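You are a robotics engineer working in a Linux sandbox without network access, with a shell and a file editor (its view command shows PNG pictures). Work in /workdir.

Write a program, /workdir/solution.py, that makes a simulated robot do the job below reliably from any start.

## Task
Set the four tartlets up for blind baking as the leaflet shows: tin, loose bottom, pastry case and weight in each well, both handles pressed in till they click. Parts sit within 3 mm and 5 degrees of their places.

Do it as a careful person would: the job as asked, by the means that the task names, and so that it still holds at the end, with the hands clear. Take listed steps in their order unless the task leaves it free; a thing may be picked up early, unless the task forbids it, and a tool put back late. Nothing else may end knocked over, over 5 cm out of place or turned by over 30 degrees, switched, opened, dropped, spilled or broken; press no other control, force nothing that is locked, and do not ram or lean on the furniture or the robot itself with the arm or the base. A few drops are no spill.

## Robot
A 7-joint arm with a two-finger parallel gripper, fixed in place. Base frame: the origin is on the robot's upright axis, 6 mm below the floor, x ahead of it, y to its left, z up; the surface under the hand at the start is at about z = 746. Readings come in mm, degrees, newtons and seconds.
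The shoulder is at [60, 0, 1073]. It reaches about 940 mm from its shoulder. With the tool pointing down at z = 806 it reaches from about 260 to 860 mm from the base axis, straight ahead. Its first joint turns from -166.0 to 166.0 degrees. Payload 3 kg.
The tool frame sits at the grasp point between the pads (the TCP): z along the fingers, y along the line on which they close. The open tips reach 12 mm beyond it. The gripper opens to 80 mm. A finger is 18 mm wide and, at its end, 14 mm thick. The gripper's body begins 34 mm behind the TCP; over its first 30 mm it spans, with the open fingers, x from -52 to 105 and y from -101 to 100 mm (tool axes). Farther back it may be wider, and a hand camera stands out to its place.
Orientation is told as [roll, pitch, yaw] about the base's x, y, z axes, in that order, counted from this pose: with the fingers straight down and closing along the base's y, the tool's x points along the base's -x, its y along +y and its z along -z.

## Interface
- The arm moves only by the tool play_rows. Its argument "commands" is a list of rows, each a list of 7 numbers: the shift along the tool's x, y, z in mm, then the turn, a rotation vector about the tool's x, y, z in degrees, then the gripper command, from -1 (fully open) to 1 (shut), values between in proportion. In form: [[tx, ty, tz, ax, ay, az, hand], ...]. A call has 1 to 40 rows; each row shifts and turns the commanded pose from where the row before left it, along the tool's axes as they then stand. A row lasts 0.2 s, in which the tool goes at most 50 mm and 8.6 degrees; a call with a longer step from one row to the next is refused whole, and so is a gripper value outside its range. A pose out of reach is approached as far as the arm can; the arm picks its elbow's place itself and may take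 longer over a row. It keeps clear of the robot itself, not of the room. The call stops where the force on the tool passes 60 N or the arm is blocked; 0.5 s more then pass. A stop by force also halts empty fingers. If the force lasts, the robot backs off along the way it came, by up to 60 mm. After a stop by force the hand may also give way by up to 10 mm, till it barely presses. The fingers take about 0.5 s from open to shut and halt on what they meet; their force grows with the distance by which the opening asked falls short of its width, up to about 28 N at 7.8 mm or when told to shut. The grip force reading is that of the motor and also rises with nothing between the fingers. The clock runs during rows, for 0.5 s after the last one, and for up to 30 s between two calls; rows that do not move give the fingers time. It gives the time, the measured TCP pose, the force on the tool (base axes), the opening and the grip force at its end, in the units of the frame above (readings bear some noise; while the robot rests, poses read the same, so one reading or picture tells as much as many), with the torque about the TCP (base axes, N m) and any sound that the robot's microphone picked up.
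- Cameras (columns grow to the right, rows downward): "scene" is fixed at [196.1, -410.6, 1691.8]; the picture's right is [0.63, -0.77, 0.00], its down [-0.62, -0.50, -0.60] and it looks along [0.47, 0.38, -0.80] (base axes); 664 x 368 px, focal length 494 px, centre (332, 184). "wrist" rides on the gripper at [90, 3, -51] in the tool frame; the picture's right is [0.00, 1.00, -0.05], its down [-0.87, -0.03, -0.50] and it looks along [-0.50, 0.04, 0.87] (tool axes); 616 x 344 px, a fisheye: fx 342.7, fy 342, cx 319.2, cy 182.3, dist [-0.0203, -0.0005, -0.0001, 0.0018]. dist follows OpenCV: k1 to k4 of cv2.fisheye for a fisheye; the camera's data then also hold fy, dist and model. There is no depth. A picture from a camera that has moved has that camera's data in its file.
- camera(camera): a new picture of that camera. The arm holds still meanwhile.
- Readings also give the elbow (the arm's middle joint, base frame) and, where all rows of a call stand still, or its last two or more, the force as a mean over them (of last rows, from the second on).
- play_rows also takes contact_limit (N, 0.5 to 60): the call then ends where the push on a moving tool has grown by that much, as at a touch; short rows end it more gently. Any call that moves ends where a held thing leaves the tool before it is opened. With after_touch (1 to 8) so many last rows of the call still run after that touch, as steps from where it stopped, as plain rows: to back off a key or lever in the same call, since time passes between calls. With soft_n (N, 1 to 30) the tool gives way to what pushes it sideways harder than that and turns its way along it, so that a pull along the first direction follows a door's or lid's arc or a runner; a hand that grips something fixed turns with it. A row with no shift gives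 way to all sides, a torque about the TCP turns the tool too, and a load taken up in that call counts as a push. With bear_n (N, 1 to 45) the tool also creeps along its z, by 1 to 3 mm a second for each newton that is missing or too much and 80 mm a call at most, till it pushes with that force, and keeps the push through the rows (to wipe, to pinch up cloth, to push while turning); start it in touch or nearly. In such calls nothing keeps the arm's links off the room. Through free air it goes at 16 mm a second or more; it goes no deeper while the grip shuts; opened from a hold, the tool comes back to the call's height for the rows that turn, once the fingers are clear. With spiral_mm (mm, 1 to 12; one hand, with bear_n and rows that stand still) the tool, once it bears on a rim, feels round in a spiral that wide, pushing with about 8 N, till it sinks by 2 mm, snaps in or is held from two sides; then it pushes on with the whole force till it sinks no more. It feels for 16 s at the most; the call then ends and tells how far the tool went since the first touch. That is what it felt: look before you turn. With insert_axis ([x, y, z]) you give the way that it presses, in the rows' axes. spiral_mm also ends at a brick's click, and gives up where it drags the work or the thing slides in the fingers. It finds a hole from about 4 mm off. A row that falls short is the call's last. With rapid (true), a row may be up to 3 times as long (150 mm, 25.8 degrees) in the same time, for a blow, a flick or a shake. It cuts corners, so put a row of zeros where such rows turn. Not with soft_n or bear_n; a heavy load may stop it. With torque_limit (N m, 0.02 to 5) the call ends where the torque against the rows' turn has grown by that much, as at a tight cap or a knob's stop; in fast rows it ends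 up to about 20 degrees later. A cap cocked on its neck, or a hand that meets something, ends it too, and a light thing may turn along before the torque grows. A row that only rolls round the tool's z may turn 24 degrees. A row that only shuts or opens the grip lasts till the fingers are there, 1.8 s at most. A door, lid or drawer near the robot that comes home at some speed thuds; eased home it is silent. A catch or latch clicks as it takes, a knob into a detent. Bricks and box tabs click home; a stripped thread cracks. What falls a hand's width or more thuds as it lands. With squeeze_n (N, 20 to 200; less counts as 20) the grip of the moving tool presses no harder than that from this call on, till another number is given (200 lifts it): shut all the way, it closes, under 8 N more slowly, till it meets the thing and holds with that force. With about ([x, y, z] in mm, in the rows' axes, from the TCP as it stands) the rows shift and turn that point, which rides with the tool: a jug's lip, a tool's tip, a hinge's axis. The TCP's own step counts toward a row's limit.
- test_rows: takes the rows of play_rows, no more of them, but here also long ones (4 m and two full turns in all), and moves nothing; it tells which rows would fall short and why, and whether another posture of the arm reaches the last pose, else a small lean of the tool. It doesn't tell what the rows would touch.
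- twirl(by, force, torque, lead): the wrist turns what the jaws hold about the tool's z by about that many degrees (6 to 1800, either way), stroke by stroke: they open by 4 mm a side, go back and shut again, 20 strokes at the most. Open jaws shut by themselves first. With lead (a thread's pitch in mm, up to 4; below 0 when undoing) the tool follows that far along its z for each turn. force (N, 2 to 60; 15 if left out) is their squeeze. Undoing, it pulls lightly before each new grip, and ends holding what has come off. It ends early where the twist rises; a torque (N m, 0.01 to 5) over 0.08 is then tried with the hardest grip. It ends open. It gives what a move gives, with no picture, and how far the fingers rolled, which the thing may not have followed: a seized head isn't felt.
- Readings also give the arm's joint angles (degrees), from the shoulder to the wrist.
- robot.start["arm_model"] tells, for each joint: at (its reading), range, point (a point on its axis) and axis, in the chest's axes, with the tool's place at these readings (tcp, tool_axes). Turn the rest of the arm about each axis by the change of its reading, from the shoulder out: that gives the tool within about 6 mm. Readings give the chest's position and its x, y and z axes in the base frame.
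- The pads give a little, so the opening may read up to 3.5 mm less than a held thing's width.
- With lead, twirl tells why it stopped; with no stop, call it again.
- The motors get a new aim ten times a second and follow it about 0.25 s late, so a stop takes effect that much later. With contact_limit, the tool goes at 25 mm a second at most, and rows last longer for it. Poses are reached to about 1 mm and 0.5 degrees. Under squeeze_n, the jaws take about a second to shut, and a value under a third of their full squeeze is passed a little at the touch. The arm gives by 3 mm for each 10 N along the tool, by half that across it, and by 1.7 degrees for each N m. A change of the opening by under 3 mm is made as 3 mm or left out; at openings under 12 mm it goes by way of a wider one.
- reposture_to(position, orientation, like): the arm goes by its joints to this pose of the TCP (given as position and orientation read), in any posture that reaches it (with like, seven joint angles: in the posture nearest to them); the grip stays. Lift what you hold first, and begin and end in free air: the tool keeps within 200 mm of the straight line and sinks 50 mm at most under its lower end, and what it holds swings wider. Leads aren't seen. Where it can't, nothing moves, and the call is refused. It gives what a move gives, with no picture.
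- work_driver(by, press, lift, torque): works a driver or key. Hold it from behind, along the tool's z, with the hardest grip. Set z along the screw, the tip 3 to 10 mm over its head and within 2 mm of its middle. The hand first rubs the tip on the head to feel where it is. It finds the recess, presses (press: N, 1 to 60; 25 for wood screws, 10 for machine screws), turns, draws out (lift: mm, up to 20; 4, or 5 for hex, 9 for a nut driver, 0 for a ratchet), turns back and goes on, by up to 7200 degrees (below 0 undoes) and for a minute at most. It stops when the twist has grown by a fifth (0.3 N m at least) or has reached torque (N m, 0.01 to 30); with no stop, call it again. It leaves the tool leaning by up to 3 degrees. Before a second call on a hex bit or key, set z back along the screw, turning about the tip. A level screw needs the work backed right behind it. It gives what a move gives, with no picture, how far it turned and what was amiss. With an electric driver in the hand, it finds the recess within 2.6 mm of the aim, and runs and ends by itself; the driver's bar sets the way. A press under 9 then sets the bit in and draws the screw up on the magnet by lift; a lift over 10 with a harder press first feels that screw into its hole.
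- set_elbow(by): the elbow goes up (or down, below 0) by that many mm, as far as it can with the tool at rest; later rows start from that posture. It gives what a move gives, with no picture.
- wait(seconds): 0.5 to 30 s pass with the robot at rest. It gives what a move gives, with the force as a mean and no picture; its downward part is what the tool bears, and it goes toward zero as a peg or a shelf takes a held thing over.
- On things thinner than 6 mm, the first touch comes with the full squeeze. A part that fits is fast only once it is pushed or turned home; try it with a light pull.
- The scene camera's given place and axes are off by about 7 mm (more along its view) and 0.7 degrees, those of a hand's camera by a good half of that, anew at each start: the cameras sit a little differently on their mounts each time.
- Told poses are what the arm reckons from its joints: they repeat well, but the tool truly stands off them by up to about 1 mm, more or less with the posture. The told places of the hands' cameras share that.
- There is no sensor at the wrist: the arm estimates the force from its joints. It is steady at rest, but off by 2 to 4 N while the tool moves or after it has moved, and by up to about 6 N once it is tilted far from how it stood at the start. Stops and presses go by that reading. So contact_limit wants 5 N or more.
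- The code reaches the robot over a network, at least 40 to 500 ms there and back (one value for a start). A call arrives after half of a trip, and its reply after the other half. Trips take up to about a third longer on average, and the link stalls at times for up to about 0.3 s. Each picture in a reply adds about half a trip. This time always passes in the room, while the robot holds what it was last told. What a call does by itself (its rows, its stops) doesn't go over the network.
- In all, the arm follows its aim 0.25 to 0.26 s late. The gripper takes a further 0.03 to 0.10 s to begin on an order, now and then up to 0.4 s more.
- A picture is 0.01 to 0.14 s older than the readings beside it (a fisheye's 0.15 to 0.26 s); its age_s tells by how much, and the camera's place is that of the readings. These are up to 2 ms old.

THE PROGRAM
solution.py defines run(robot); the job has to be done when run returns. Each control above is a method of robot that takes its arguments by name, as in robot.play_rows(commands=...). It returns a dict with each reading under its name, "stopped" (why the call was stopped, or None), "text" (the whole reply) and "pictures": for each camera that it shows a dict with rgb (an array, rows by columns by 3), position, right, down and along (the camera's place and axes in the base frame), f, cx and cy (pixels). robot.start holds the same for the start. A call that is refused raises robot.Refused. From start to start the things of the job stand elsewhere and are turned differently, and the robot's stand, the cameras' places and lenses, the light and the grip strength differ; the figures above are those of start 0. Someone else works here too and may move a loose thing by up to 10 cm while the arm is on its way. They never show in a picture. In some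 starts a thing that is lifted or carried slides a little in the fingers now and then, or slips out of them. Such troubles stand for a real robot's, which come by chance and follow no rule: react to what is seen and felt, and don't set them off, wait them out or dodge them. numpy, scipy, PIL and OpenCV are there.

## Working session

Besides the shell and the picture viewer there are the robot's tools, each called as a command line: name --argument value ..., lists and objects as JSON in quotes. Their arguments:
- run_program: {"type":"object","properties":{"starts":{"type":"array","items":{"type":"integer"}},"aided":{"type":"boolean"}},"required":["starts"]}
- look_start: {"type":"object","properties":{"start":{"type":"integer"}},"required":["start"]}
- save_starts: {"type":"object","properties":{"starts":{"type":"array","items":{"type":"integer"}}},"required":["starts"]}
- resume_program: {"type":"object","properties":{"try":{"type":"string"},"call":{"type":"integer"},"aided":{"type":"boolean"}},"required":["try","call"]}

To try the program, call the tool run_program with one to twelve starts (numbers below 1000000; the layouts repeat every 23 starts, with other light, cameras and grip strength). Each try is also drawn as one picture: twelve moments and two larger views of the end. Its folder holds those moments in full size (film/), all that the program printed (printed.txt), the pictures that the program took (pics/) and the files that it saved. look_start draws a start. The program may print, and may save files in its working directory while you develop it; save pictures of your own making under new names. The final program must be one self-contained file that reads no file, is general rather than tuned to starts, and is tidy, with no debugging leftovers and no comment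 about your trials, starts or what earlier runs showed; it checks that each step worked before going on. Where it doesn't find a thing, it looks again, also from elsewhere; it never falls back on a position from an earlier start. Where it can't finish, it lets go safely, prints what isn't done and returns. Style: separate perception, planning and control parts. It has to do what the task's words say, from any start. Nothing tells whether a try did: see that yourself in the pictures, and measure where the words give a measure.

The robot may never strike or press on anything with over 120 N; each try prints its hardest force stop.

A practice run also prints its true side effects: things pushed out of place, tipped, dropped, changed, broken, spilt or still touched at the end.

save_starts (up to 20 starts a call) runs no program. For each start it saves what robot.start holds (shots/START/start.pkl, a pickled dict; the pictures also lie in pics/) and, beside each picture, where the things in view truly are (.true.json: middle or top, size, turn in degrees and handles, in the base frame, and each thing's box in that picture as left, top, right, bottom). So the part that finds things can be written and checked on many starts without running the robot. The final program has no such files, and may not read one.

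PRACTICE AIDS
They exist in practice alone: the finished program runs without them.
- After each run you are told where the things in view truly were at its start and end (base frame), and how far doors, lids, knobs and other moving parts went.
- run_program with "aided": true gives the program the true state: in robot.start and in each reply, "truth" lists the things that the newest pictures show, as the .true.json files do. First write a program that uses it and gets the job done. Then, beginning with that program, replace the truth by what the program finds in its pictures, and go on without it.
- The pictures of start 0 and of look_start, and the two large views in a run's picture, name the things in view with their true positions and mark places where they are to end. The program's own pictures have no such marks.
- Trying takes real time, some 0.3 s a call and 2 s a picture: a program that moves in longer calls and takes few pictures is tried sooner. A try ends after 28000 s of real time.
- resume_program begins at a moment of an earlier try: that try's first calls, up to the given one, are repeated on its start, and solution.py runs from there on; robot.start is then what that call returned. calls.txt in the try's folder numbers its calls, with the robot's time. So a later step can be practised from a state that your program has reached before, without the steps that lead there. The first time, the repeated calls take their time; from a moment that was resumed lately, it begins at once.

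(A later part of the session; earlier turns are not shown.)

```bash
cd /workdir; ls; ls runs; wc -l src/*.py dev/*
```

```text
dev
pics
runs
shots
solution.py
src
start0
v
003_start1
004_start1
005_start1
006_start1
007_start69
007_start72
007_start73
007_start77
007_start80
007_start81
007_start85
007_start87
007_start89
007_start91
008_start1
    85 src/a_head.py
   116 src/b_shapes.py
    94 src/c_models.py
   216 src/d_vision.py
   157 src/e_finder.py
    40 src/f_clutter.py
    46 src/g_arm.py
   104 src/h_room.py
   141 src/i_plan.py
    79 src/j_control.py
   319 src/k_job.py
    43 dev/base.py
    26 dev/cam.py
    34 dev/ds.py
    18 dev/e1.py
    29 dev/e2.py
    35 dev/e3.py
    22 dev/e4.py
    10 dev/g1.py
     9 dev/g2.py
    44 dev/g3.py
    31 dev/g4.py
    65 dev/gfit.py
     8 dev/mk.sh
    13 dev/mont.py
     4 dev/quiet.py
    60 dev/shim.py
     8 dev/show.py
     5 dev/t.py
    10 dev/t1.py
     6 dev/t10.py
    19 dev/t11.py
     7 dev/t2.py
    14 dev/t3.py
    22 dev/t4.py
    20 dev/t5.py
    28 dev/t6.py
    16 dev/t7.py
    10 dev/t8.py
    12 dev/t9.py
   232 dev/things.pkl
    30 dev/tray1.pkl
     6 dev/trays.pkl
  2293 total
```

```bash
cd /workdir; cat runs/008_start1/out.txt | cut -c1-220 | head -300; ls runs/008_start1
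```

```text
    pic 0
    t1 n2 [ 407.3  216.3 1130.1] lean 0 tw -0 e0.3/0.1 F[-1.5, 2.1, -0.8] w80.1 g0.1   
    t4 n7 [ 357.1  485.7 1128.8] lean 28 tw 0 e1.2/0.1 F[-2.7, 1.1, 0.4] w80.1 g0.1   
    pic 1
    t5 n1 [ 357.3  485.8 1130.5] lean 28 tw 0 e0.7/0.1 F[-3.3, 1.2, 0.6] w80.1 g0.1   
    t7 n5 [ 357.8  293.9 1130.5] lean 28 tw 0 e0.7/0.1 F[-2.1, 0.8, 0.3] w80.1 g0.1   
    pic 2
    t8 n1 [ 357.8  294.2 1130.4] lean 28 tw 0 e0.3/0.1 F[-2.0, 0.6, 0.2] w80.1 g0.1   
    t10 n5 [ 357.2  101.8 1129.6] lean 28 tw 0 e0.5/0.1 F[-1.9, 0.7, 0.4] w80.1 g0.0   
    pic 3
    t12 n1 [ 357.3  102.1 1129.6] lean 28 tw 0 e0.4/0.1 F[-1.8, 0.5, 0.6] w80.1 g0.0   
    t13 n5 [ 357.4  -90.7 1129.7] lean 28 tw 0 e0.7/0.3 F[-3.7, 0.7, 0.0] w80.1 g0.0   
    pic 4
    t15 n1 [ 357.4  -90.2 1129.7] lean 28 tw 0 e0.5/0.3 F[-3.8, 0.5, -0.3] w80.1 g0.1   
    t17 n5 [ 357.3 -282.  1130.9] lean 28 tw 0 e1.1/0.1 F[-3.4, 1.0, 0.7] w80.1 g0.1   
    pic 5
    t18 n1 [ 357.2 -282.1 1130.9] lean 28 tw 0 e0.1/0.1 F[-3.7, 0.7, 0.6] w80.1 g0.0   
    t20 n5 [ 358.3 -474.3 1129.6] lean 28 tw 0 e0.8/0.2 F[-4.0, 0.7, 0.7] w80.1 g0.0   
    pic 6
    t21 n1 [ 357.5 -474.  1146.7] lean 28 tw 0 e1.0/0.2 F[-1.4, 0.4, 0.4] w80.1 g0.1   
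    t23 n7 [ 597.1 -394.2 1145.7] lean 14 tw 1 e0.9/0.4 F[-2.4, -0.1, -1.4] w80.1 g0.1   
    pic 7
    t25 n1 [ 596.9 -393.9 1145.7] lean 14 tw 1 e0.7/0.1 F[-2.6, 0.0, -0.9] w80.1 g0.0   
    t26 n5 [ 597.3 -192.8 1146.7] lean 14 tw 0 e1.5/0.1 F[-1.2, 0.7, -0.6] w80.1 g0.0   
    pic 8
    t28 n1 [ 597.4 -193.8 1146.8] lean 14 tw 0 e1.0/0.2 F[-1.2, 0.7, -0.4] w80.1 g0.2   
    t29 n5 [ 596.7    6.6 1146.4] lean 14 tw 0 e0.6/0.4 F[-1.9, 1.4, 0.5] w80.1 g0.1   
    pic 9
    t31 n1 [ 596.8    6.1 1146.1] lean 14 tw 0 e0.6/0.2 F[-2.0, 1.1, 0.5] w80.1 g0.1   
    t32 n5 [ 595.7  205.9 1147.3] lean 14 tw 0 e1.3/0.3 F[-2.0, 0.6, 0.1] w80.1 g0.0   
    pic 10
    t34 n1 [ 595.6  205.8 1147. ] lean 14 tw 1 e0.3/0.2 F[-2.2, 1.4, -0.4] w80.1 g0.0   
    t36 n6 [ 597.   406.5 1146.8] lean 14 tw 0 e0.9/0.3 F[-1.6, -0.1, 0.4] w80.1 g0.0   
    pic 11
    t39 n1 [ 597.   406.6 1155.4] lean 14 tw 0 e0.4/0.1 F[-3.5, 1.1, 0.6] w80.1 g0.1   
    t40 n3 [ 645.6  435.7 1155.8] lean 19 tw 10 e0.3/0.4 F[-2.4, 1.3, 2.2] w80.1 g0.1   
    pic 12
    t42 n1 [ 645.5  435.7 1155.7] lean 19 tw 10 e0.1/0.1 F[-2.7, 0.9, 2.2] w80.1 g0.1   
    t43 n5 [ 556.1  335.5 1116.5] lean 47 tw 2 e0.9/0.6 F[-2.8, -0.9, 2.6] w80.1 g0.1   
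    pic 13
    t45 n1 [ 556.   335.2 1115.4] lean 47 tw 2 e1.1/0.2 F[-3.2, -1.2, 1.5] w80.1 g0.0   
    t47 n7 [ 603.8   64.2 1114.3] lean 51 tw -1 e0.7/0.2 F[-2.8, -0.6, 0.8] w80.1 g0.1   
    pic 14
    t48 n1 [ 603.6   65.  1116. ] lean 51 tw -1 e0.9/0.2 F[-3.6, -1.3, 1.9] w80.1 g0.0   
    t51 n7 [ 595.8 -211.2 1116. ] lean 47 tw -4 e0.9/0.3 F[-4.0, -1.4, 0.7] w80.1 g0.2   
    pic 15
    t53 n1 [ 595.7 -211.3 1154.9] lean 47 tw -4 e0.7/0.0 F[-4.0, -0.2, -0.2] w80.1 g0.1   
    t55 n5 [ 698.9 -297.7 1153. ] lean 13 tw -7 e1.3/0.4 F[-2.6, 1.1, 0.3] w80.1 g0.0   
    pic 16
    t61 n19 [ 23.6   3.9 158.6] lean 23 tw 0 e1.7/0.4 F[-2.3, 0.7, -0.1] w80.1 g0.0   
    pic 17
    t65 n12 [ 14.1  35.9 153.1] lean 10 tw -57 e0.9/0.4 F[-3.5, 0.7, -0.4] w80.1 g0.0   
    pic 18
    t67 n7 [ -8.3 101.6 146.6] lean 19 tw -60 e0.3/0.2 F[-3.5, -0.9, 0.8] w80.1 g0.1   
    pic 19
    t71 n13 [-24.5   6.  131.4] lean 1 tw 1 e0.2/0.1 F[-3.7, 1.4, 0.9] w80.1 g0.1   
    pic 20
    t76 n15 [ 11.5 -99.5 145.6] lean 23 tw 75 e0.3/0.4 F[-1.2, 1.1, 0.2] w80.1 g0.1   
    pic 21
    t79 n10 [ 16.5  22.3 156. ] lean 24 tw 66 e1.4/0.2 F[-4.8, -0.2, -1.1] w80.1 g0.1   
    pic 22
    t84 n16 [-119.8  319.1  184.2] lean 24 tw 27 e0.9/0.3 F[-3.0, 0.7, -0.4] w80.1 g0.0   
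    pic 23
    t88 n13 [ 43.7 285.8 194.2] lean 21 tw -22 e0.7/0.2 F[-0.9, 1.5, 2.3] w80.1 g0.1   
    pic 24
    t91 n9 [ 31.  161.4 195.9] lean 20 tw -23 e0.7/0.2 F[-1.9, -0.1, 1.6] w80.1 g0.1   
    pic 25
    t95 n13 [-134.4  -21.2  184.4] lean 24 tw -27 e0.8/0.3 F[0.1, 2.4, -0.8] w80.1 g0.0   
    pic 26
    t98 n13 [  29.5 -201.8  195.8] lean 16 tw -25 e1.5/0.3 F[-1.5, -1.3, -1.0] w80.1 g0.0   
    pic 27
    t102 n12 [  38.9 -279.7  193.3] lean 20 tw 23 e0.7/0.2 F[-3.7, -0.1, 0.3] w80.1 g0.1   
    pic 28
    t105 n10 [-120.3 -260.6  183.1] lean 24 tw 27 e0.8/0.2 F[-3.0, 0.9, -0.9] w80.1 g0.1   
    pic 29
  FIND [1, 2, 3, 4, 5, 6, 7, 8, 9] ['round tin', 'round bottom', 'round case'] 18
SURVEY [725.   76.1 761.9] 0.6527793739656526 [ 1.1 -1.4 -6.6] 18 615 cpu 13.923841846
   <round case [ 56.  178.4   3.4] tilt 0.0 yaw 0.2 s1.34>
   <square case [  86.6 -166.6    3.5] tilt 0.0 yaw 101.1 s1.21>
   <square tin [ -34.4 -188.2    2.7] tilt 0.0 yaw -16.7 s1.19>
   <square weight [  -2.6 -254.5   11.3] tilt 0.0 yaw 44.8 s1.09>
   <handle [-224.3 -191.2   -7. ] tilt 74.6 yaw 98.7 s1.08>
   <round tin [-35.5 193.1   2.3] tilt 0.0 yaw -0.4 s1.08>
   <square tin [ 66.7 259.7   2.7] tilt 0.0 yaw 33.4 s1.07>
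   <square case [  60.3 -362.1    3.3] tilt 0.0 yaw 92.4 s1.07>
   <round bottom [-12.3 260.5   6.1] tilt 0.0 yaw -0.0 s1.06>
   <handle [-175.6  296.7    0.8] tilt 90.0 yaw 145.8 s1.06>
   <round case [ 53.1 365.7   3.6] tilt 0.0 yaw 1.0 s1.05>
   <round weight [  -3.8 -333.3   11.5] tilt 0.0 yaw 0.0 s1.04>
   <square bottom [-20.5 349.7   6.1] tilt 0.0 yaw 36.6 s1.02>
   <square weight [-130.  -109.2   11.6] tilt 0.0 yaw 55.1 s1.02>
   <round bottom [-107.3  257.8    6. ] tilt 0.0 yaw -0.0 s1.02>
   <square bottom [-112.   168.4    5.8] tilt 0.0 yaw 10.3 s1.01>
   <round weight [-146.3 -249.9   11.2] tilt 0.0 yaw 0.1 s0.97>
   <round tin [  78.2 -284.9    2.5] tilt 0.0 yaw 1.5 s0.94>
PART <square tin [ -34.4 -188.2    2.7] tilt 0.0 yaw -16.7 s1.19>
  plan cost 1.9 w58.0 o73 pick [ -34.4 -188.2   15.6] lean 0 tw -17 place [ 39.  -39.   23.5] lean 0 tw -0
    t118 n11 [ -34.  -188.6   60. ] lean 0 tw -17 e0.8/0.3 F[-2.7, 2.8, -0.5] w73.1 g0.1   
    pic 30
  refit [30] <square tin [ -34.4 -188.2    2.7] tilt 0.0 yaw -16.7 s1.19> -> <square tin [ -34.5 -188.     2.7] tilt 0.0 yaw -16.7 s1.11> ERR [0.8 0.2 0.7] tilt 0 dyaw 0 
    t119 n1 [ -34.  -187.6   41.5] lean 0 tw -17 e1.1/0.2 F[-2.7, 1.0, 0.2] w73.1 g0.1 feel  
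    t120 n1 [ -34.7 -188.6   40.5] lean 0 tw -17 e0.6/0.2 F[-2.4, 0.4, 0.3] w73.1 g0.0 feel  
    t122 n1 [ -34.3 -188.3   14.5] lean 0 tw -17 e1.1/0.2 F[-3.0, -0.1, 0.7] w73.1 g0.1 feel  
    t123 n1 [ -34.4 -188.4   14.6] lean 0 tw -17 e0.2/0.3 F[-2.5, -0.1, 1.0] w56.3 g56.9   
    t124 n2 [ -34.8 -187.4   44.9] lean 0 tw -17 e1.2/0.1 F[-0.6, 0.7, -2.1] w56.3 g57.0   
    t127 n10 [ 39.8 -39.2  59. ] lean 0 tw -0 e0.9/0.3 F[-4.4, -0.1, -0.1] w56.3 g56.8   
    pic 31
  inhand 31 <square tin [ 39.4 -39.2  47.1] tilt 0.2 yaw -0.3 s1.43> (array([ 0.1, -0. ,  0. ]), array([ 0.1, -0.1,  0.3])) ERR [ 0.  -0.3  1.1] tilt 0 dyaw -0
    t129 n1 [ 39.  -39.1  38.1] lean 0 tw 0 e0.6/0.3 F[-2.2, -0.9, 0.9] w56.3 g56.9 feel  
    t131 n1 [ 39.5 -39.3  22.4] lean 0 tw -0 e0.4/0.5 F[-1.5, 1.0, 1.3] w56.3 g56.8 feel  
    t132 n1 [ 39.4 -39.3  22.3] lean 0 tw -0 e0.1/0.0 F[-1.6, 1.1, 1.4] w63.3 g0.1   
    t133 n2 [ 39.1 -39.1  67.7] lean 0 tw -0 e0.7/0.0 F[-2.0, 0.3, -1.2] w63.3 g0.1   
    pic 32
  refit [32] <square tin [ 39.  -39.    9.7] tilt 0.0 yaw -0.0 s1.11> -> <square tin [ 39.3 -39.1   9.7] tilt 0.0 yaw -0.1 s1.44> ERR [-0.  -0.1  0.7] tilt 0 dyaw -0 
PART <square tin [ 66.7 259.7   2.7] tilt 0.0 yaw 33.4 s1.07>
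  plan cost 8.2 w58.0 o73 pick [ 66.1 259.3  15.5] lean 10 tw 33 place [-39.   38.3  23.4] lean 10 tw 90
    t138 n14 [ 65.8 259.8  60.9] lean 10 tw 34 e0.7/0.3 F[-0.8, 2.8, 0.7] w73.4 g0.0   
    pic 33
  refit [33] <square tin [ 66.7 259.7   2.7] tilt 0.0 yaw 33.4 s1.07> -> <square tin [ 66.6 260.1   2.8] tilt 0.0 yaw 33.6 s1.40> ERR [0.3 0.3 0.8] tilt 0 dyaw -0 
    t140 n1 [ 65.9 259.4  40.2] lean 10 tw 34 e0.6/0.2 F[-0.4, 0.3, 1.0] w73.4 g0.0 feel  
    t141 n1 [ 66.  259.5  16.4] lean 10 tw 33 e0.8/0.4 F[-1.1, 2.7, -0.4] w73.4 g0.0 feel  
    t143 n1 [ 66.  259.4  16.3] lean 10 tw 33 e0.1/0.0 F[-1.2, 2.6, -0.6] w56.6 g56.9   
    t144 n2 [ 66.9 260.   46.4] lean 10 tw 34 e1.1/0.1 F[-2.2, 0.2, 1.4] w56.6 g56.9   
    t147 n13 [-39.5  37.7  58.3] lean 10 tw 90 e0.8/0.2 F[-0.5, 0.7, 1.9] w56.6 g56.9   
    pic 34
  inhand 34 <square tin [-39.7  38.4  44.7] tilt 0.6 yaw 90.2 s1.45> (array([0.2, 0.1, 0.1]), array([-0.1,  0.1,  0.1])) ERR [-0.3 -0.4  0.7] tilt 0 dyaw 0
    t149 n1 [-38.8  38.6  39.7] lean 10 tw 90 e0.6/0.2 F[-0.5, 2.0, 1.7] w56.6 g57.0 feel  
    t150 n1 [-39.3  37.8  24.3] lean 11 tw 90 e0.6/0.4 F[0.7, 1.9, 1.2] w56.6 g57.2 feel  
    t152 n1 [-39.3  37.8  24.5] lean 11 tw 90 e0.2/0.0 F[0.6, 1.8, 1.6] w62.4 g0.1   
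    t153 n2 [-39.8  37.8  68.7] lean 11 tw 90 e1.0/0.1 F[-0.5, 0.3, 0.8] w62.4 g0.1   
    pic 35
  refit [35] <square tin [-39.   39.    9.6] tilt 0.0 yaw 90.0 s1.40> -> <square tin [-38.9  39.3  10. ] tilt 0.0 yaw 89.9 s1.41> ERR [0.5 0.6 0.9] tilt 0 dyaw -0 
PART <round tin [-35.5 193.1   2.3] tilt 0.0 yaw -0.4 s1.08>
  plan cost 1.8 w57.9 o73 pick [-35.5 193.1  15.2] lean 0 tw 45 place [39.  39.  23.5] lean 0 tw 45
    t157 n11 [-34.9 193.4  60.5] lean 0 tw 44 e0.7/0.3 F[-2.9, 0.5, 0.3] w72.5 g0.1   
    pic 36
  refit [36] <round tin [-35.5 193.1   2.3] tilt 0.0 yaw -0.4 s1.08> -> <round tin [-35.8 193.7   2.7] tilt 0.0 yaw -0.4 s1.27> ERR [ 0.8 -0.2  0.6] tilt 0 dyaw 0 
    t159 n1 [-35.8 194.1  40.8] lean 0 tw 44 e0.6/0.2 F[-2.2, 1.3, 0.6] w72.5 g0.1 feel  
    t161 n1 [-35.7 193.3  15. ] lean 0 tw 45 e0.6/0.5 F[-2.9, 1.1, 0.1] w72.5 g0.1 feel  
    t162 n1 [-35.7 193.3  15.4] lean 0 tw 45 e0.4/0.0 F[-2.7, 0.6, -0.5] w56.0 g57.7   
    t163 n2 [-35.7 193.1  45.3] lean 0 tw 45 e0.2/0.1 F[-3.1, 2.6, -1.2] w56.0 g56.8   
    t166 n10 [38.4 38.4 58.6] lean 0 tw 44 e0.9/0.5 F[-1.1, 1.8, -2.0] w56.0 g56.8   
    pic 37
  inhand 37 <round tin [38.4 38.3 46.5] tilt 0.5 yaw -1.0 s1.44> (array([ 0.3, -0.1, -0.6]), array([ 0. , -0.1,  0.1])) ERR [-0.4 -0.   0.5] tilt 0 dyaw -0
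    t168 n6 [39.6 39.3 38.6] lean 1 tw 90 e0.5/0.1 F[-1.4, -0.3, -1.2] w56.0 g56.9 feel  
    t170 n1 [39.3 39.7 23. ] lean 1 tw 91 e0.6/0.6 F[-0.5, 0.1, 0.2] w56.0 g57.5 feel  
    t171 n1 [39.2 39.7 23. ] lean 1 tw 91 e0.1/0.0 F[-0.5, 0.1, 0.3] w63.0 g0.0   
    t172 n2 [39.3 39.5 67.8] lean 1 tw 91 e0.4/0.0 F[-1.9, 3.3, 1.3] w63.0 g0.1   
    pic 38
  refit [38] <round tin [39.  39.   9.7] tilt 0.0 yaw 45.0 s1.27> -> <round tin [39.4 39.9 10. ] tilt 0.0 yaw 45.0 s1.34> ERR [ 0.5 -0.3  0.9] tilt 0 dyaw 0 
PART <round tin [  78.2 -284.9    2.5] tilt 0.0 yaw 1.5 s0.94>
  plan cost 3.6 w57.9 o73 pick [  78.2 -284.9   15.3] lean 0 tw 46 place [-39.  -39.   23.5] lean 0 tw 45
    t177 n15 [  77.6 -285.2   59.4] lean 0 tw 46 e1.1/0.3 F[-1.6, 0.7, 1.1] w73.1 g0.2   
    pic 39
  refit [39] <round tin [  78.2 -284.9    2.5] tilt 0.0 yaw 1.5 s0.94> -> <round tin [  78.2 -284.7    2.8] tilt 0.0 yaw 1.5 s1.14> ERR [-0.1 -0.4  0.8] tilt 0 dyaw -0 
    t179 n1 [  78.6 -284.6   41.3] lean 0 tw 46 e0.8/0.2 F[-0.8, 2.0, 0.2] w73.1 g0.1 feel  
    t180 n1 [  78.3 -284.6   40.4] lean 0 tw 46 e0.2/0.2 F[-0.5, 1.2, 0.4] w73.1 g0.0 feel  
    t182 n1 [  76.9 -284.7   15.7] lean 0 tw 46 e1.3/0.5 F[-2.9, 0.6, -0.3] w73.1 g0.1 feel  
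    t183 n1 [  76.9 -284.6   15.8] lean 0 tw 46 e0.1/0.0 F[-3.1, 0.6, -0.5] w55.7 g56.6   
    t184 n2 [  77.9 -285.1   45.9] lean 0 tw 46 e0.9/0.1 F[-1.3, 2.0, -0.2] w55.7 g57.4   
    t188 n14 [-38.2 -38.6  57.9] lean 0 tw 45 e1.1/0.2 F[-1.7, -0.3, 0.0] w55.7 g57.0   
    pic 40
  inhand 40 <round tin [-37.8 -38.1  45.1] tilt 0.4 yaw -0.5 s1.31> (array([ 0.3, -0.1, -0.3]), array([ 0.1, -0.2,  0.4])) ERR [-0.  -0.6  1. ] tilt 0 dyaw -0
    t190 n6 [-39.  -39.5  38.2] lean 1 tw 90 e1.3/0.5 F[-2.4, 1.6, -1.5] w55.7 g56.2 feel  
    t191 n1 [-38.8 -39.6  39.8] lean 1 tw 90 e0.4/0.2 F[-2.1, 0.4, -1.0] w55.7 g56.8 feel  
    t193 n1 [-39.2 -39.5  24.3] lean 0 tw 91 e0.9/0.7 F[-2.7, -0.5, 0.1] w55.7 g56.7 feel  
    t194 n1 [-39.1 -39.4  24.2] lean 0 tw 90 e0.2/0.5 F[-3.0, -0.6, 0.2] w62.7 g0.0   
    t195 n2 [-38.7 -39.9  68.4] lean 0 tw 90 e1.0/0.1 F[-1.6, 1.4, 1.5] w62.7 g0.0   
    pic 41
  refit [41] <round tin [-39.  -39.    9.7] tilt 0.0 yaw 45.0 s1.14> -> <round tin [-38.9 -38.5  10. ] tilt 0.0 yaw 45.0 s1.29> ERR [-0.1 -0.   0.9] tilt 0 dyaw 0 
PART <square bottom [-112.   168.4    5.8] tilt 0.0 yaw 10.3 s1.01>
  plan cost 3.3 w41.0 o56 pick [-112.   168.4   13.8] lean 0 tw 100 place [-39.  39.  33.] lean 0 tw 90
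    t200 n12 [-113.4  168.5   58.9] lean 0 tw 100 e1.4/0.2 F[-2.1, 1.3, 0.1] w55.7 g0.0   
    pic 42
  refit [42] <square bottom [-112.   168.4    5.8] tilt 0.0 yaw 10.3 s1.01> -> <square bottom [-112.6  169.1    5.7] tilt 0.0 yaw 10.6 s0.98> ERR [-0.2  1.   0.5] tilt 0 dyaw 1 
    t202 n1 [-112.6  169.    38.7] lean 0 tw 101 e0.2/0.3 F[-1.4, 2.1, 1.1] w55.7 g0.0 feel  
    t204 n1 [-112.6  168.9   13.6] lean 0 tw 100 e0.3/0.3 F[-2.3, 0.8, 1.5] w55.7 g0.1 feel  
    t205 n1 [-112.6  169.    13.9] lean 0 tw 100 e0.3/0.1 F[-2.4, 0.7, 1.6] w39.5 g56.8   
    t206 n2 [-113.   169.2   43.7] lean 0 tw 100 e0.5/0.0 F[-1.5, 0.5, -0.7] w39.5 g57.3   
    t209 n10 [-38.1  39.4  68.7] lean 0 tw 90 e1.2/0.3 F[-2.2, 1.1, -1.0] w39.5 g56.8   
    pic 43
  inhand 43 None [ 1.5  1.6 14.5  0.2] ERR [0.2 0.9 0.4] tilt 0 dyaw 0
Trying again: the square bottom slipped
PART <square bottom [-20.5 349.7   6.1] tilt 0.0 yaw 36.6 s1.02>
  plan cost 11.5 w41.0 o56 pick [-21.6 348.8  14. ] lean 10 tw 37 place [ 37.6 -39.   34.4] lean 10 tw -0
    t214 n15 [-21.5 348.7  59.6] lean 10 tw 37 e0.6/0.1 F[-0.8, 0.7, -0.8] w56.3 g0.0   
    pic 44
  refit [44] <square bottom [-20.5 349.7   6.1] tilt 0.0 yaw 36.6 s1.02> -> <square bottom [-20.8 350.    5.9] tilt 0.0 yaw 36.4 s0.94> ERR [ 0.8 -0.2  0.8] tilt 0 dyaw -1 
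    t217 n1 [-21.9 349.2  39.3] lean 10 tw 37 e0.5/0.3 F[-0.4, 2.6, 0.0] w56.3 g0.1 feel  
    t218 n1 [-22.4 349.7  14. ] lean 10 tw 36 e0.7/0.2 F[-1.3, 2.2, 1.8] w56.3 g0.0 feel  
    t220 n1 [-22.4 349.6  14. ] lean 10 tw 36 e0.1/0.0 F[-1.4, 2.3, 1.7] w39.5 g57.0   
    t221 n2 [-22.6 349.3  43.9] lean 10 tw 36 e0.4/0.1 F[-1.5, 0.3, -0.8] w39.5 g56.9   
    t225 n18 [ 38.6 -39.   69.8] lean 10 tw 0 e1.0/0.2 F[-1.6, 0.3, -0.3] w39.5 g56.6   
    pic 45
  inhand 45 None [ 0.3  0.4 15.7  1.3] ERR [ 0.7 -0.   0.7] tilt 0 dyaw -1
Trying again: the square bottom slipped
PART <round bottom [-12.3 260.5   6.1] tilt 0.0 yaw -0.0 s1.06>
  plan cost 4.4 w40.9 o56 pick [-12.3 260.5  14.1] lean 0 tw -45 place [39. 39. 33.] lean 0 tw -45
    t237 n17 [-11.3 260.4  59.3] lean 0 tw -45 e1.0/0.4 F[-0.3, 1.0, 2.0] w56.3 g0.1   
    pic 46
  refit [46] <round bottom [-12.3 260.5   6.1] tilt 0.0 yaw -0.0 s1.06> -> <round bottom [-12.6 260.5   6.1] tilt 0.0 yaw -0.1 s1.02> ERR [0.2 0.1 1. ] tilt 0 dyaw -0 
    t239 n1 [-13.3 260.   38.8] lean 0 tw -45 e0.9/0.3 F[-2.9, 1.2, 1.5] w56.3 g0.1 feel  
    t240 n1 [-12.1 260.8  40. ] lean 0 tw -45 e1.1/0.3 F[-1.8, 1.0, 0.9] w56.3 g0.0 feel  
    t241 n1 [-12.8 260.3  38.6] lean 0 tw -45 e0.6/0.5 F[-2.1, 0.8, -0.4] w56.3 g0.1 feel  
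    t243 n1 [-12.9 260.5  14.3] lean 0 tw -45 e0.4/0.3 F[-0.9, 0.3, 2.4] w56.3 g0.1 feel  
    t244 n1 [-12.9 260.5  14.4] lean 0 tw -45 e0.1/0.0 F[-0.9, 0.1, 2.6] w38.9 g56.9   
    t245 n2 [-12.7 260.8  43.9] lean 0 tw -45 e0.6/0.0 F[-0.7, 0.1, -2.2] w38.9 g56.4   
    t249 n12 [38.6 38.9 68.3] lean 0 tw -45 e0.5/0.3 F[-1.6, 1.1, -0.7] w38.9 g57.4   
    pic 47
  inhand 47 <round bottom [39.1 38.5 59.8] tilt 0.2 yaw -0.2 s0.89> (array([-0.3,  0.1,  0.2]), array([-0. , -0.2, -0.2])) ERR [ 0.3 -0.7  0.8] tilt 0 dyaw -0
    t251 n6 [39.  39.9 49.1] lean 0 tw -89 e0.6/0.6 F[-2.2, 1.6, 0.2] w38.9 g56.7 feel  
    t252 n1 [38.9 39.9 49.9] lean 0 tw -90 e0.6/0.5 F[-2.9, 1.8, 0.1] w38.9 g56.8 feel  
    t253 n1 [38.5 38.8 49.8] lean 1 tw -90 e0.9/0.5 F[-2.5, 2.3, 1.1] w38.9 g56.5 feel  
    t254 n1 [39.3 39.7 33.5] lean 1 tw -90 e0.4/0.4 F[-2.2, 2.9, 1.8] w38.9 g57.2 feel  
    t256 n1 [39.2 39.8 33.5] lean 1 tw -90 e0.1/0.0 F[-2.2, 2.7, 1.7] w45.9 g0.0   
    t257 n2 [38.8 40.1 78.2] lean 1 tw -90 e0.9/0.0 F[-0.8, 1.2, -0.3] w45.9 g0.0   
    pic 48
  refit [48] <round bottom [39. 39.  3.] tilt 0.0 yaw -45.0 s1.02> -> <round bottom [39.4 39.2  3. ] tilt 0.0 yaw -45.0 s1.12> ERR [ 0.6 -1.   1. ] tilt 0 dyaw 0 
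PART <round bottom [-107.3  257.8    6. ] tilt 0.0 yaw -0.0 s1.02>
  plan cost 5.7 w40.9 o56 pick [-107.3  257.8   14. ] lean 0 tw -45 place [-39. -39.  33.] lean 0 tw -45
    t265 n15 [-106.8  258.4   58.1] lean 0 tw -45 e1.2/0.2 F[-1.6, -0.3, 1.5] w56.0 g0.1   
    pic 49
  refit [49] <round bottom [-107.3  257.8    6. ] tilt 0.0 yaw -0.0 s1.02> -> <round bottom [-107.5  257.4    6.1] tilt 0.0 yaw -0.0 s1.02> ERR [ 0.8 -0.6  0.9] tilt 0 dyaw 0 
    t267 n1 [-107.1  256.6   39.2] lean 0 tw -45 e0.9/0.2 F[-0.5, 0.4, 0.8] w56.0 g0.1 feel  
    t268 n1 [-107.4  258.    39.3] lean 0 tw -45 e0.7/0.2 F[-0.5, 0.6, -0.2] w56.0 g0.0 feel  
    t270 n1 [-108.   256.9   13.8] lean 0 tw -45 e0.8/0.6 F[-1.9, 2.1, -0.2] w56.0 g0.1 feel  
    t271 n1 [-108.1  256.9   13.8] lean 0 tw -45 e0.1/0.0 F[-1.7, 2.2, -0.2] w38.9 g57.0   
    t272 n2 [-107.6  257.    43.2] lean 0 tw -45 e0.7/0.1 F[-1.9, 1.3, -0.7] w38.9 g57.0   
    t276 n16 [-40.1 -39.2  68.2] lean 0 tw -45 e1.2/0.5 F[-1.3, 1.5, -0.7] w38.9 g56.9   
    pic 50
  inhand 50 <round bottom [-40.2 -39.2  59.5] tilt 1.1 yaw -0.9 s1.05> (array([ 0.3, -0.1,  1. ]), array([ 0.1, -0.6,  0. ])) ERR [ 0.6 -0.8  0.4] tilt 1 dyaw 0
    t279 n6 [-39.1 -39.6  48.9] lean 1 tw -89 e0.9/0.5 F[-1.3, -1.3, -0.5] w38.9 g57.3 feel  
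    t280 n1 [-38.7 -38.4  50.2] lean 1 tw -90 e1.0/0.5 F[-1.4, -0.5, -0.7] w38.9 g57.2 feel  
    t281 n1 [-39.4 -40.   49.8] lean 1 tw -90 e0.9/0.1 F[-1.7, -1.0, -0.7] w38.9 g57.2 feel  
    t282 n1 [-38.4 -39.3  33.4] lean 1 tw -90 e0.6/0.1 F[-2.0, 0.3, 0.0] w38.9 g57.3 feel  
    t284 n1 [-38.4 -39.4  33.4] lean 1 tw -90 e0.1/0.5 F[-1.2, 0.0, -0.6] w45.9 g0.1   
    t285 n2 [-39.  -38.7  78.7] lean 1 tw -90 e1.2/0.2 F[-1.8, 0.8, -0.4] w45.9 g0.0   
    pic 51
  refit [51] <round bottom [-39.  -39.    3.1] tilt 0.0 yaw -45.0 s1.02> -> <round bottom [-38.6 -38.3   3. ] tilt 0.0 yaw -45.0 s1.12> ERR [0.2 0.2 1. ] tilt 0 dyaw 0 
PART <square bottom [-38.1  39.6  60.5] tilt 0.5 yaw 0.3 s0.98>
  plan cost 2.4 w41.0 o56 pick [-38.1  39.6  68.5] lean 0 tw -90 place [-39.  39.  33.] lean 0 tw -90
    t289 n7 [-38.3  38.9 113.7] lean 0 tw -90 e0.8/0.2 F[-2.6, 0.8, 0.8] w56.0 g0.1   
    pic 52
  refit [52] <square bottom [-38.1  39.6  60.5] tilt 0.5 yaw 0.3 s0.98> -> None ERR [ 5.2  2.9 54.4] tilt 12 dyaw -3 [ 0.3  0.3 10.4  4.3]
    t294 n19 [  5.3  11.7 151.6] lean 34 tw 14 e1.1/0.3 F[-2.3, 0.3, 1.1] w56.0 g0.0   
    pic 53
    t297 n9 [-33.3  44.5 168. ] lean 6 tw 0 e0.1/0.4 F[-1.6, 1.4, 0.6] w56.0 g0.2   
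    pic 54
    t301 n12 [ -9.5  44.6 161.6] lean 15 tw -51 e0.5/0.6 F[-2.8, 1.5, 0.5] w56.0 g0.0   
    pic 55
  refit [53, 54, 55] <square bottom [-38.1  39.6  60.5] tilt 0.5 yaw 0.3 s0.98> -> None ERR [ 5.2  2.9 54.4] tilt 12 dyaw -3 [ 0.1 -0.2 11.   3.4]
    t306 n18 [-25.8  -0.3 192.6] lean 16 tw 52 e0.5/0.5 F[-1.4, 0.7, 0.2] w56.0 g0.1   
    pic 56
    t309 n9 [-91.8  77.3 190.9] lean 19 tw 35 e0.8/0.3 F[-3.1, 0.1, -2.0] w56.0 g0.1   
    pic 57
    t314 n17 [-17.8  84.2 191.1] lean 15 tw -51 e0.9/0.4 F[-1.5, 0.9, 2.0] w56.0 g0.0   
    pic 58
  FIND [56, 57, 58] ['square bottom'] ['<square bottom [-42.7  37.9  11.5] tilt 0.0 yaw 4.5 s0.63>ERR [0.8 1.  5.4] tilt 12 dyaw 2']
Trying again: the square bottom isn't where it was
PART <square bottom [-42.7  37.9  11.5] tilt 0.0 yaw 4.5 s0.63>
Trying again: no room to take the square bottom
PART <square bottom [-42.7  37.9  11.5] tilt 0.0 yaw 4.5 s0.63>
Trying again: no room to take the square bottom
PART <square bottom [ 40.1 -39.1  61.8] tilt 0.2 yaw 0.4 s0.94>
  plan cost 2.2 w41.0 o56 pick [ 40.1 -39.   69.8] lean 0 tw 0 place [ 39. -39.  33.] lean 0 tw -0
    t322 n12 [ 39.4 -38.9 115.4] lean 1 tw 0 e1.0/0.5 F[-2.4, 1.6, 1.0] w56.0 g0.1   
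    pic 59
  refit [59] <square bottom [ 40.1 -39.1  61.8] tilt 0.2 yaw 0.4 s0.94> -> None ERR [-3.3  2.  55.7] tilt 11 dyaw 4 [1.  1.5 8.6 1.5]
    t326 n16 [ 27.2 -28.4 165.5] lean 9 tw 88 e0.2/0.5 F[-3.3, 0.2, 0.5] w56.0 g0.2   
    pic 60
    t330 n12 [ 31.5  -2.1 161.7] lean 19 tw 35 e0.6/0.3 F[-2.7, 1.0, 0.5] w56.0 g0.0   
    pic 61
    t336 n21 [ 37.3 -49.6 166.2] lean 10 tw -87 e0.3/0.4 F[-2.5, -0.6, 1.6] w56.0 g0.1   
    pic 62
  refit [60, 61, 62] <square bottom [ 40.1 -39.1  61.8] tilt 0.2 yaw 0.4 s0.94> -> None ERR [-3.3  2.  55.7] tilt 11 dyaw 4 [0.3 0.1 9.1 3.4]
    t341 n23 [ 52.8 -79.4 193.4] lean 16 tw 53 e1.0/0.2 F[-2.8, 1.4, 0.6] w56.0 g0.1   
    pic 63
    t344 n9 [-14.5  -1.4 190.8] lean 19 tw 35 e1.1/0.4 F[-4.6, 1.4, 0.8] w56.0 g0.0   
    pic 64
    t349 n17 [ 60.4   6.2 190.4] lean 15 tw -52 e0.5/0.3 F[-1.4, 1.1, 0.1] w56.0 g0.1   
    pic 65
  FIND [63, 64, 65] ['square bottom'] ['<square bottom [ 43.2 -40.8  11.2] tilt 0.0 yaw -3.3 s0.68>ERR [-0.   0.5  5.2] tilt 11 dyaw 1']
Trying again: the square bottom isn't where it was
PART <square bottom [ 43.2 -40.8  11.2] tilt 0.0 yaw -3.3 s0.68>
Trying again: no room to take the square bottom
PART <square bottom [ 43.2 -40.8  11.2] tilt 0.0 yaw -3.3 s0.68>
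Trying again: no room to take the square bottom
PART <square bottom [-42.7  37.9  11.5] tilt 0.0 yaw 4.5 s0.63>
Trying again: no room to take the square bottom
PART <square bottom [ 43.2 -40.8  11.2] tilt 0.0 yaw -3.3 s0.68>
Trying again: no room to take the square bottom
PART <square bottom [-42.7  37.9  11.5] tilt 0.0 yaw 4.5 s0.63>
Trying again: no room to take the square bottom
PART <square bottom [ 43.2 -40.8  11.2] tilt 0.0 yaw -3.3 s0.68>
Trying again: no room to take the square bottom
PART <square bottom [-42.7  37.9  11.5] tilt 0.0 yaw 4.5 s0.63>
Trying again: no room to take the square bottom
PART <square bottom [ 43.2 -40.8  11.2] tilt 0.0 yaw -3.3 s0.68>
Trying again: no room to take the square bottom
PART <square bottom [-42.7  37.9  11.5] tilt 0.0 yaw 4.5 s0.63>
calls.txt
film
film.png
log.pkl
out.txt
pics
printed.txt
solution.py
```

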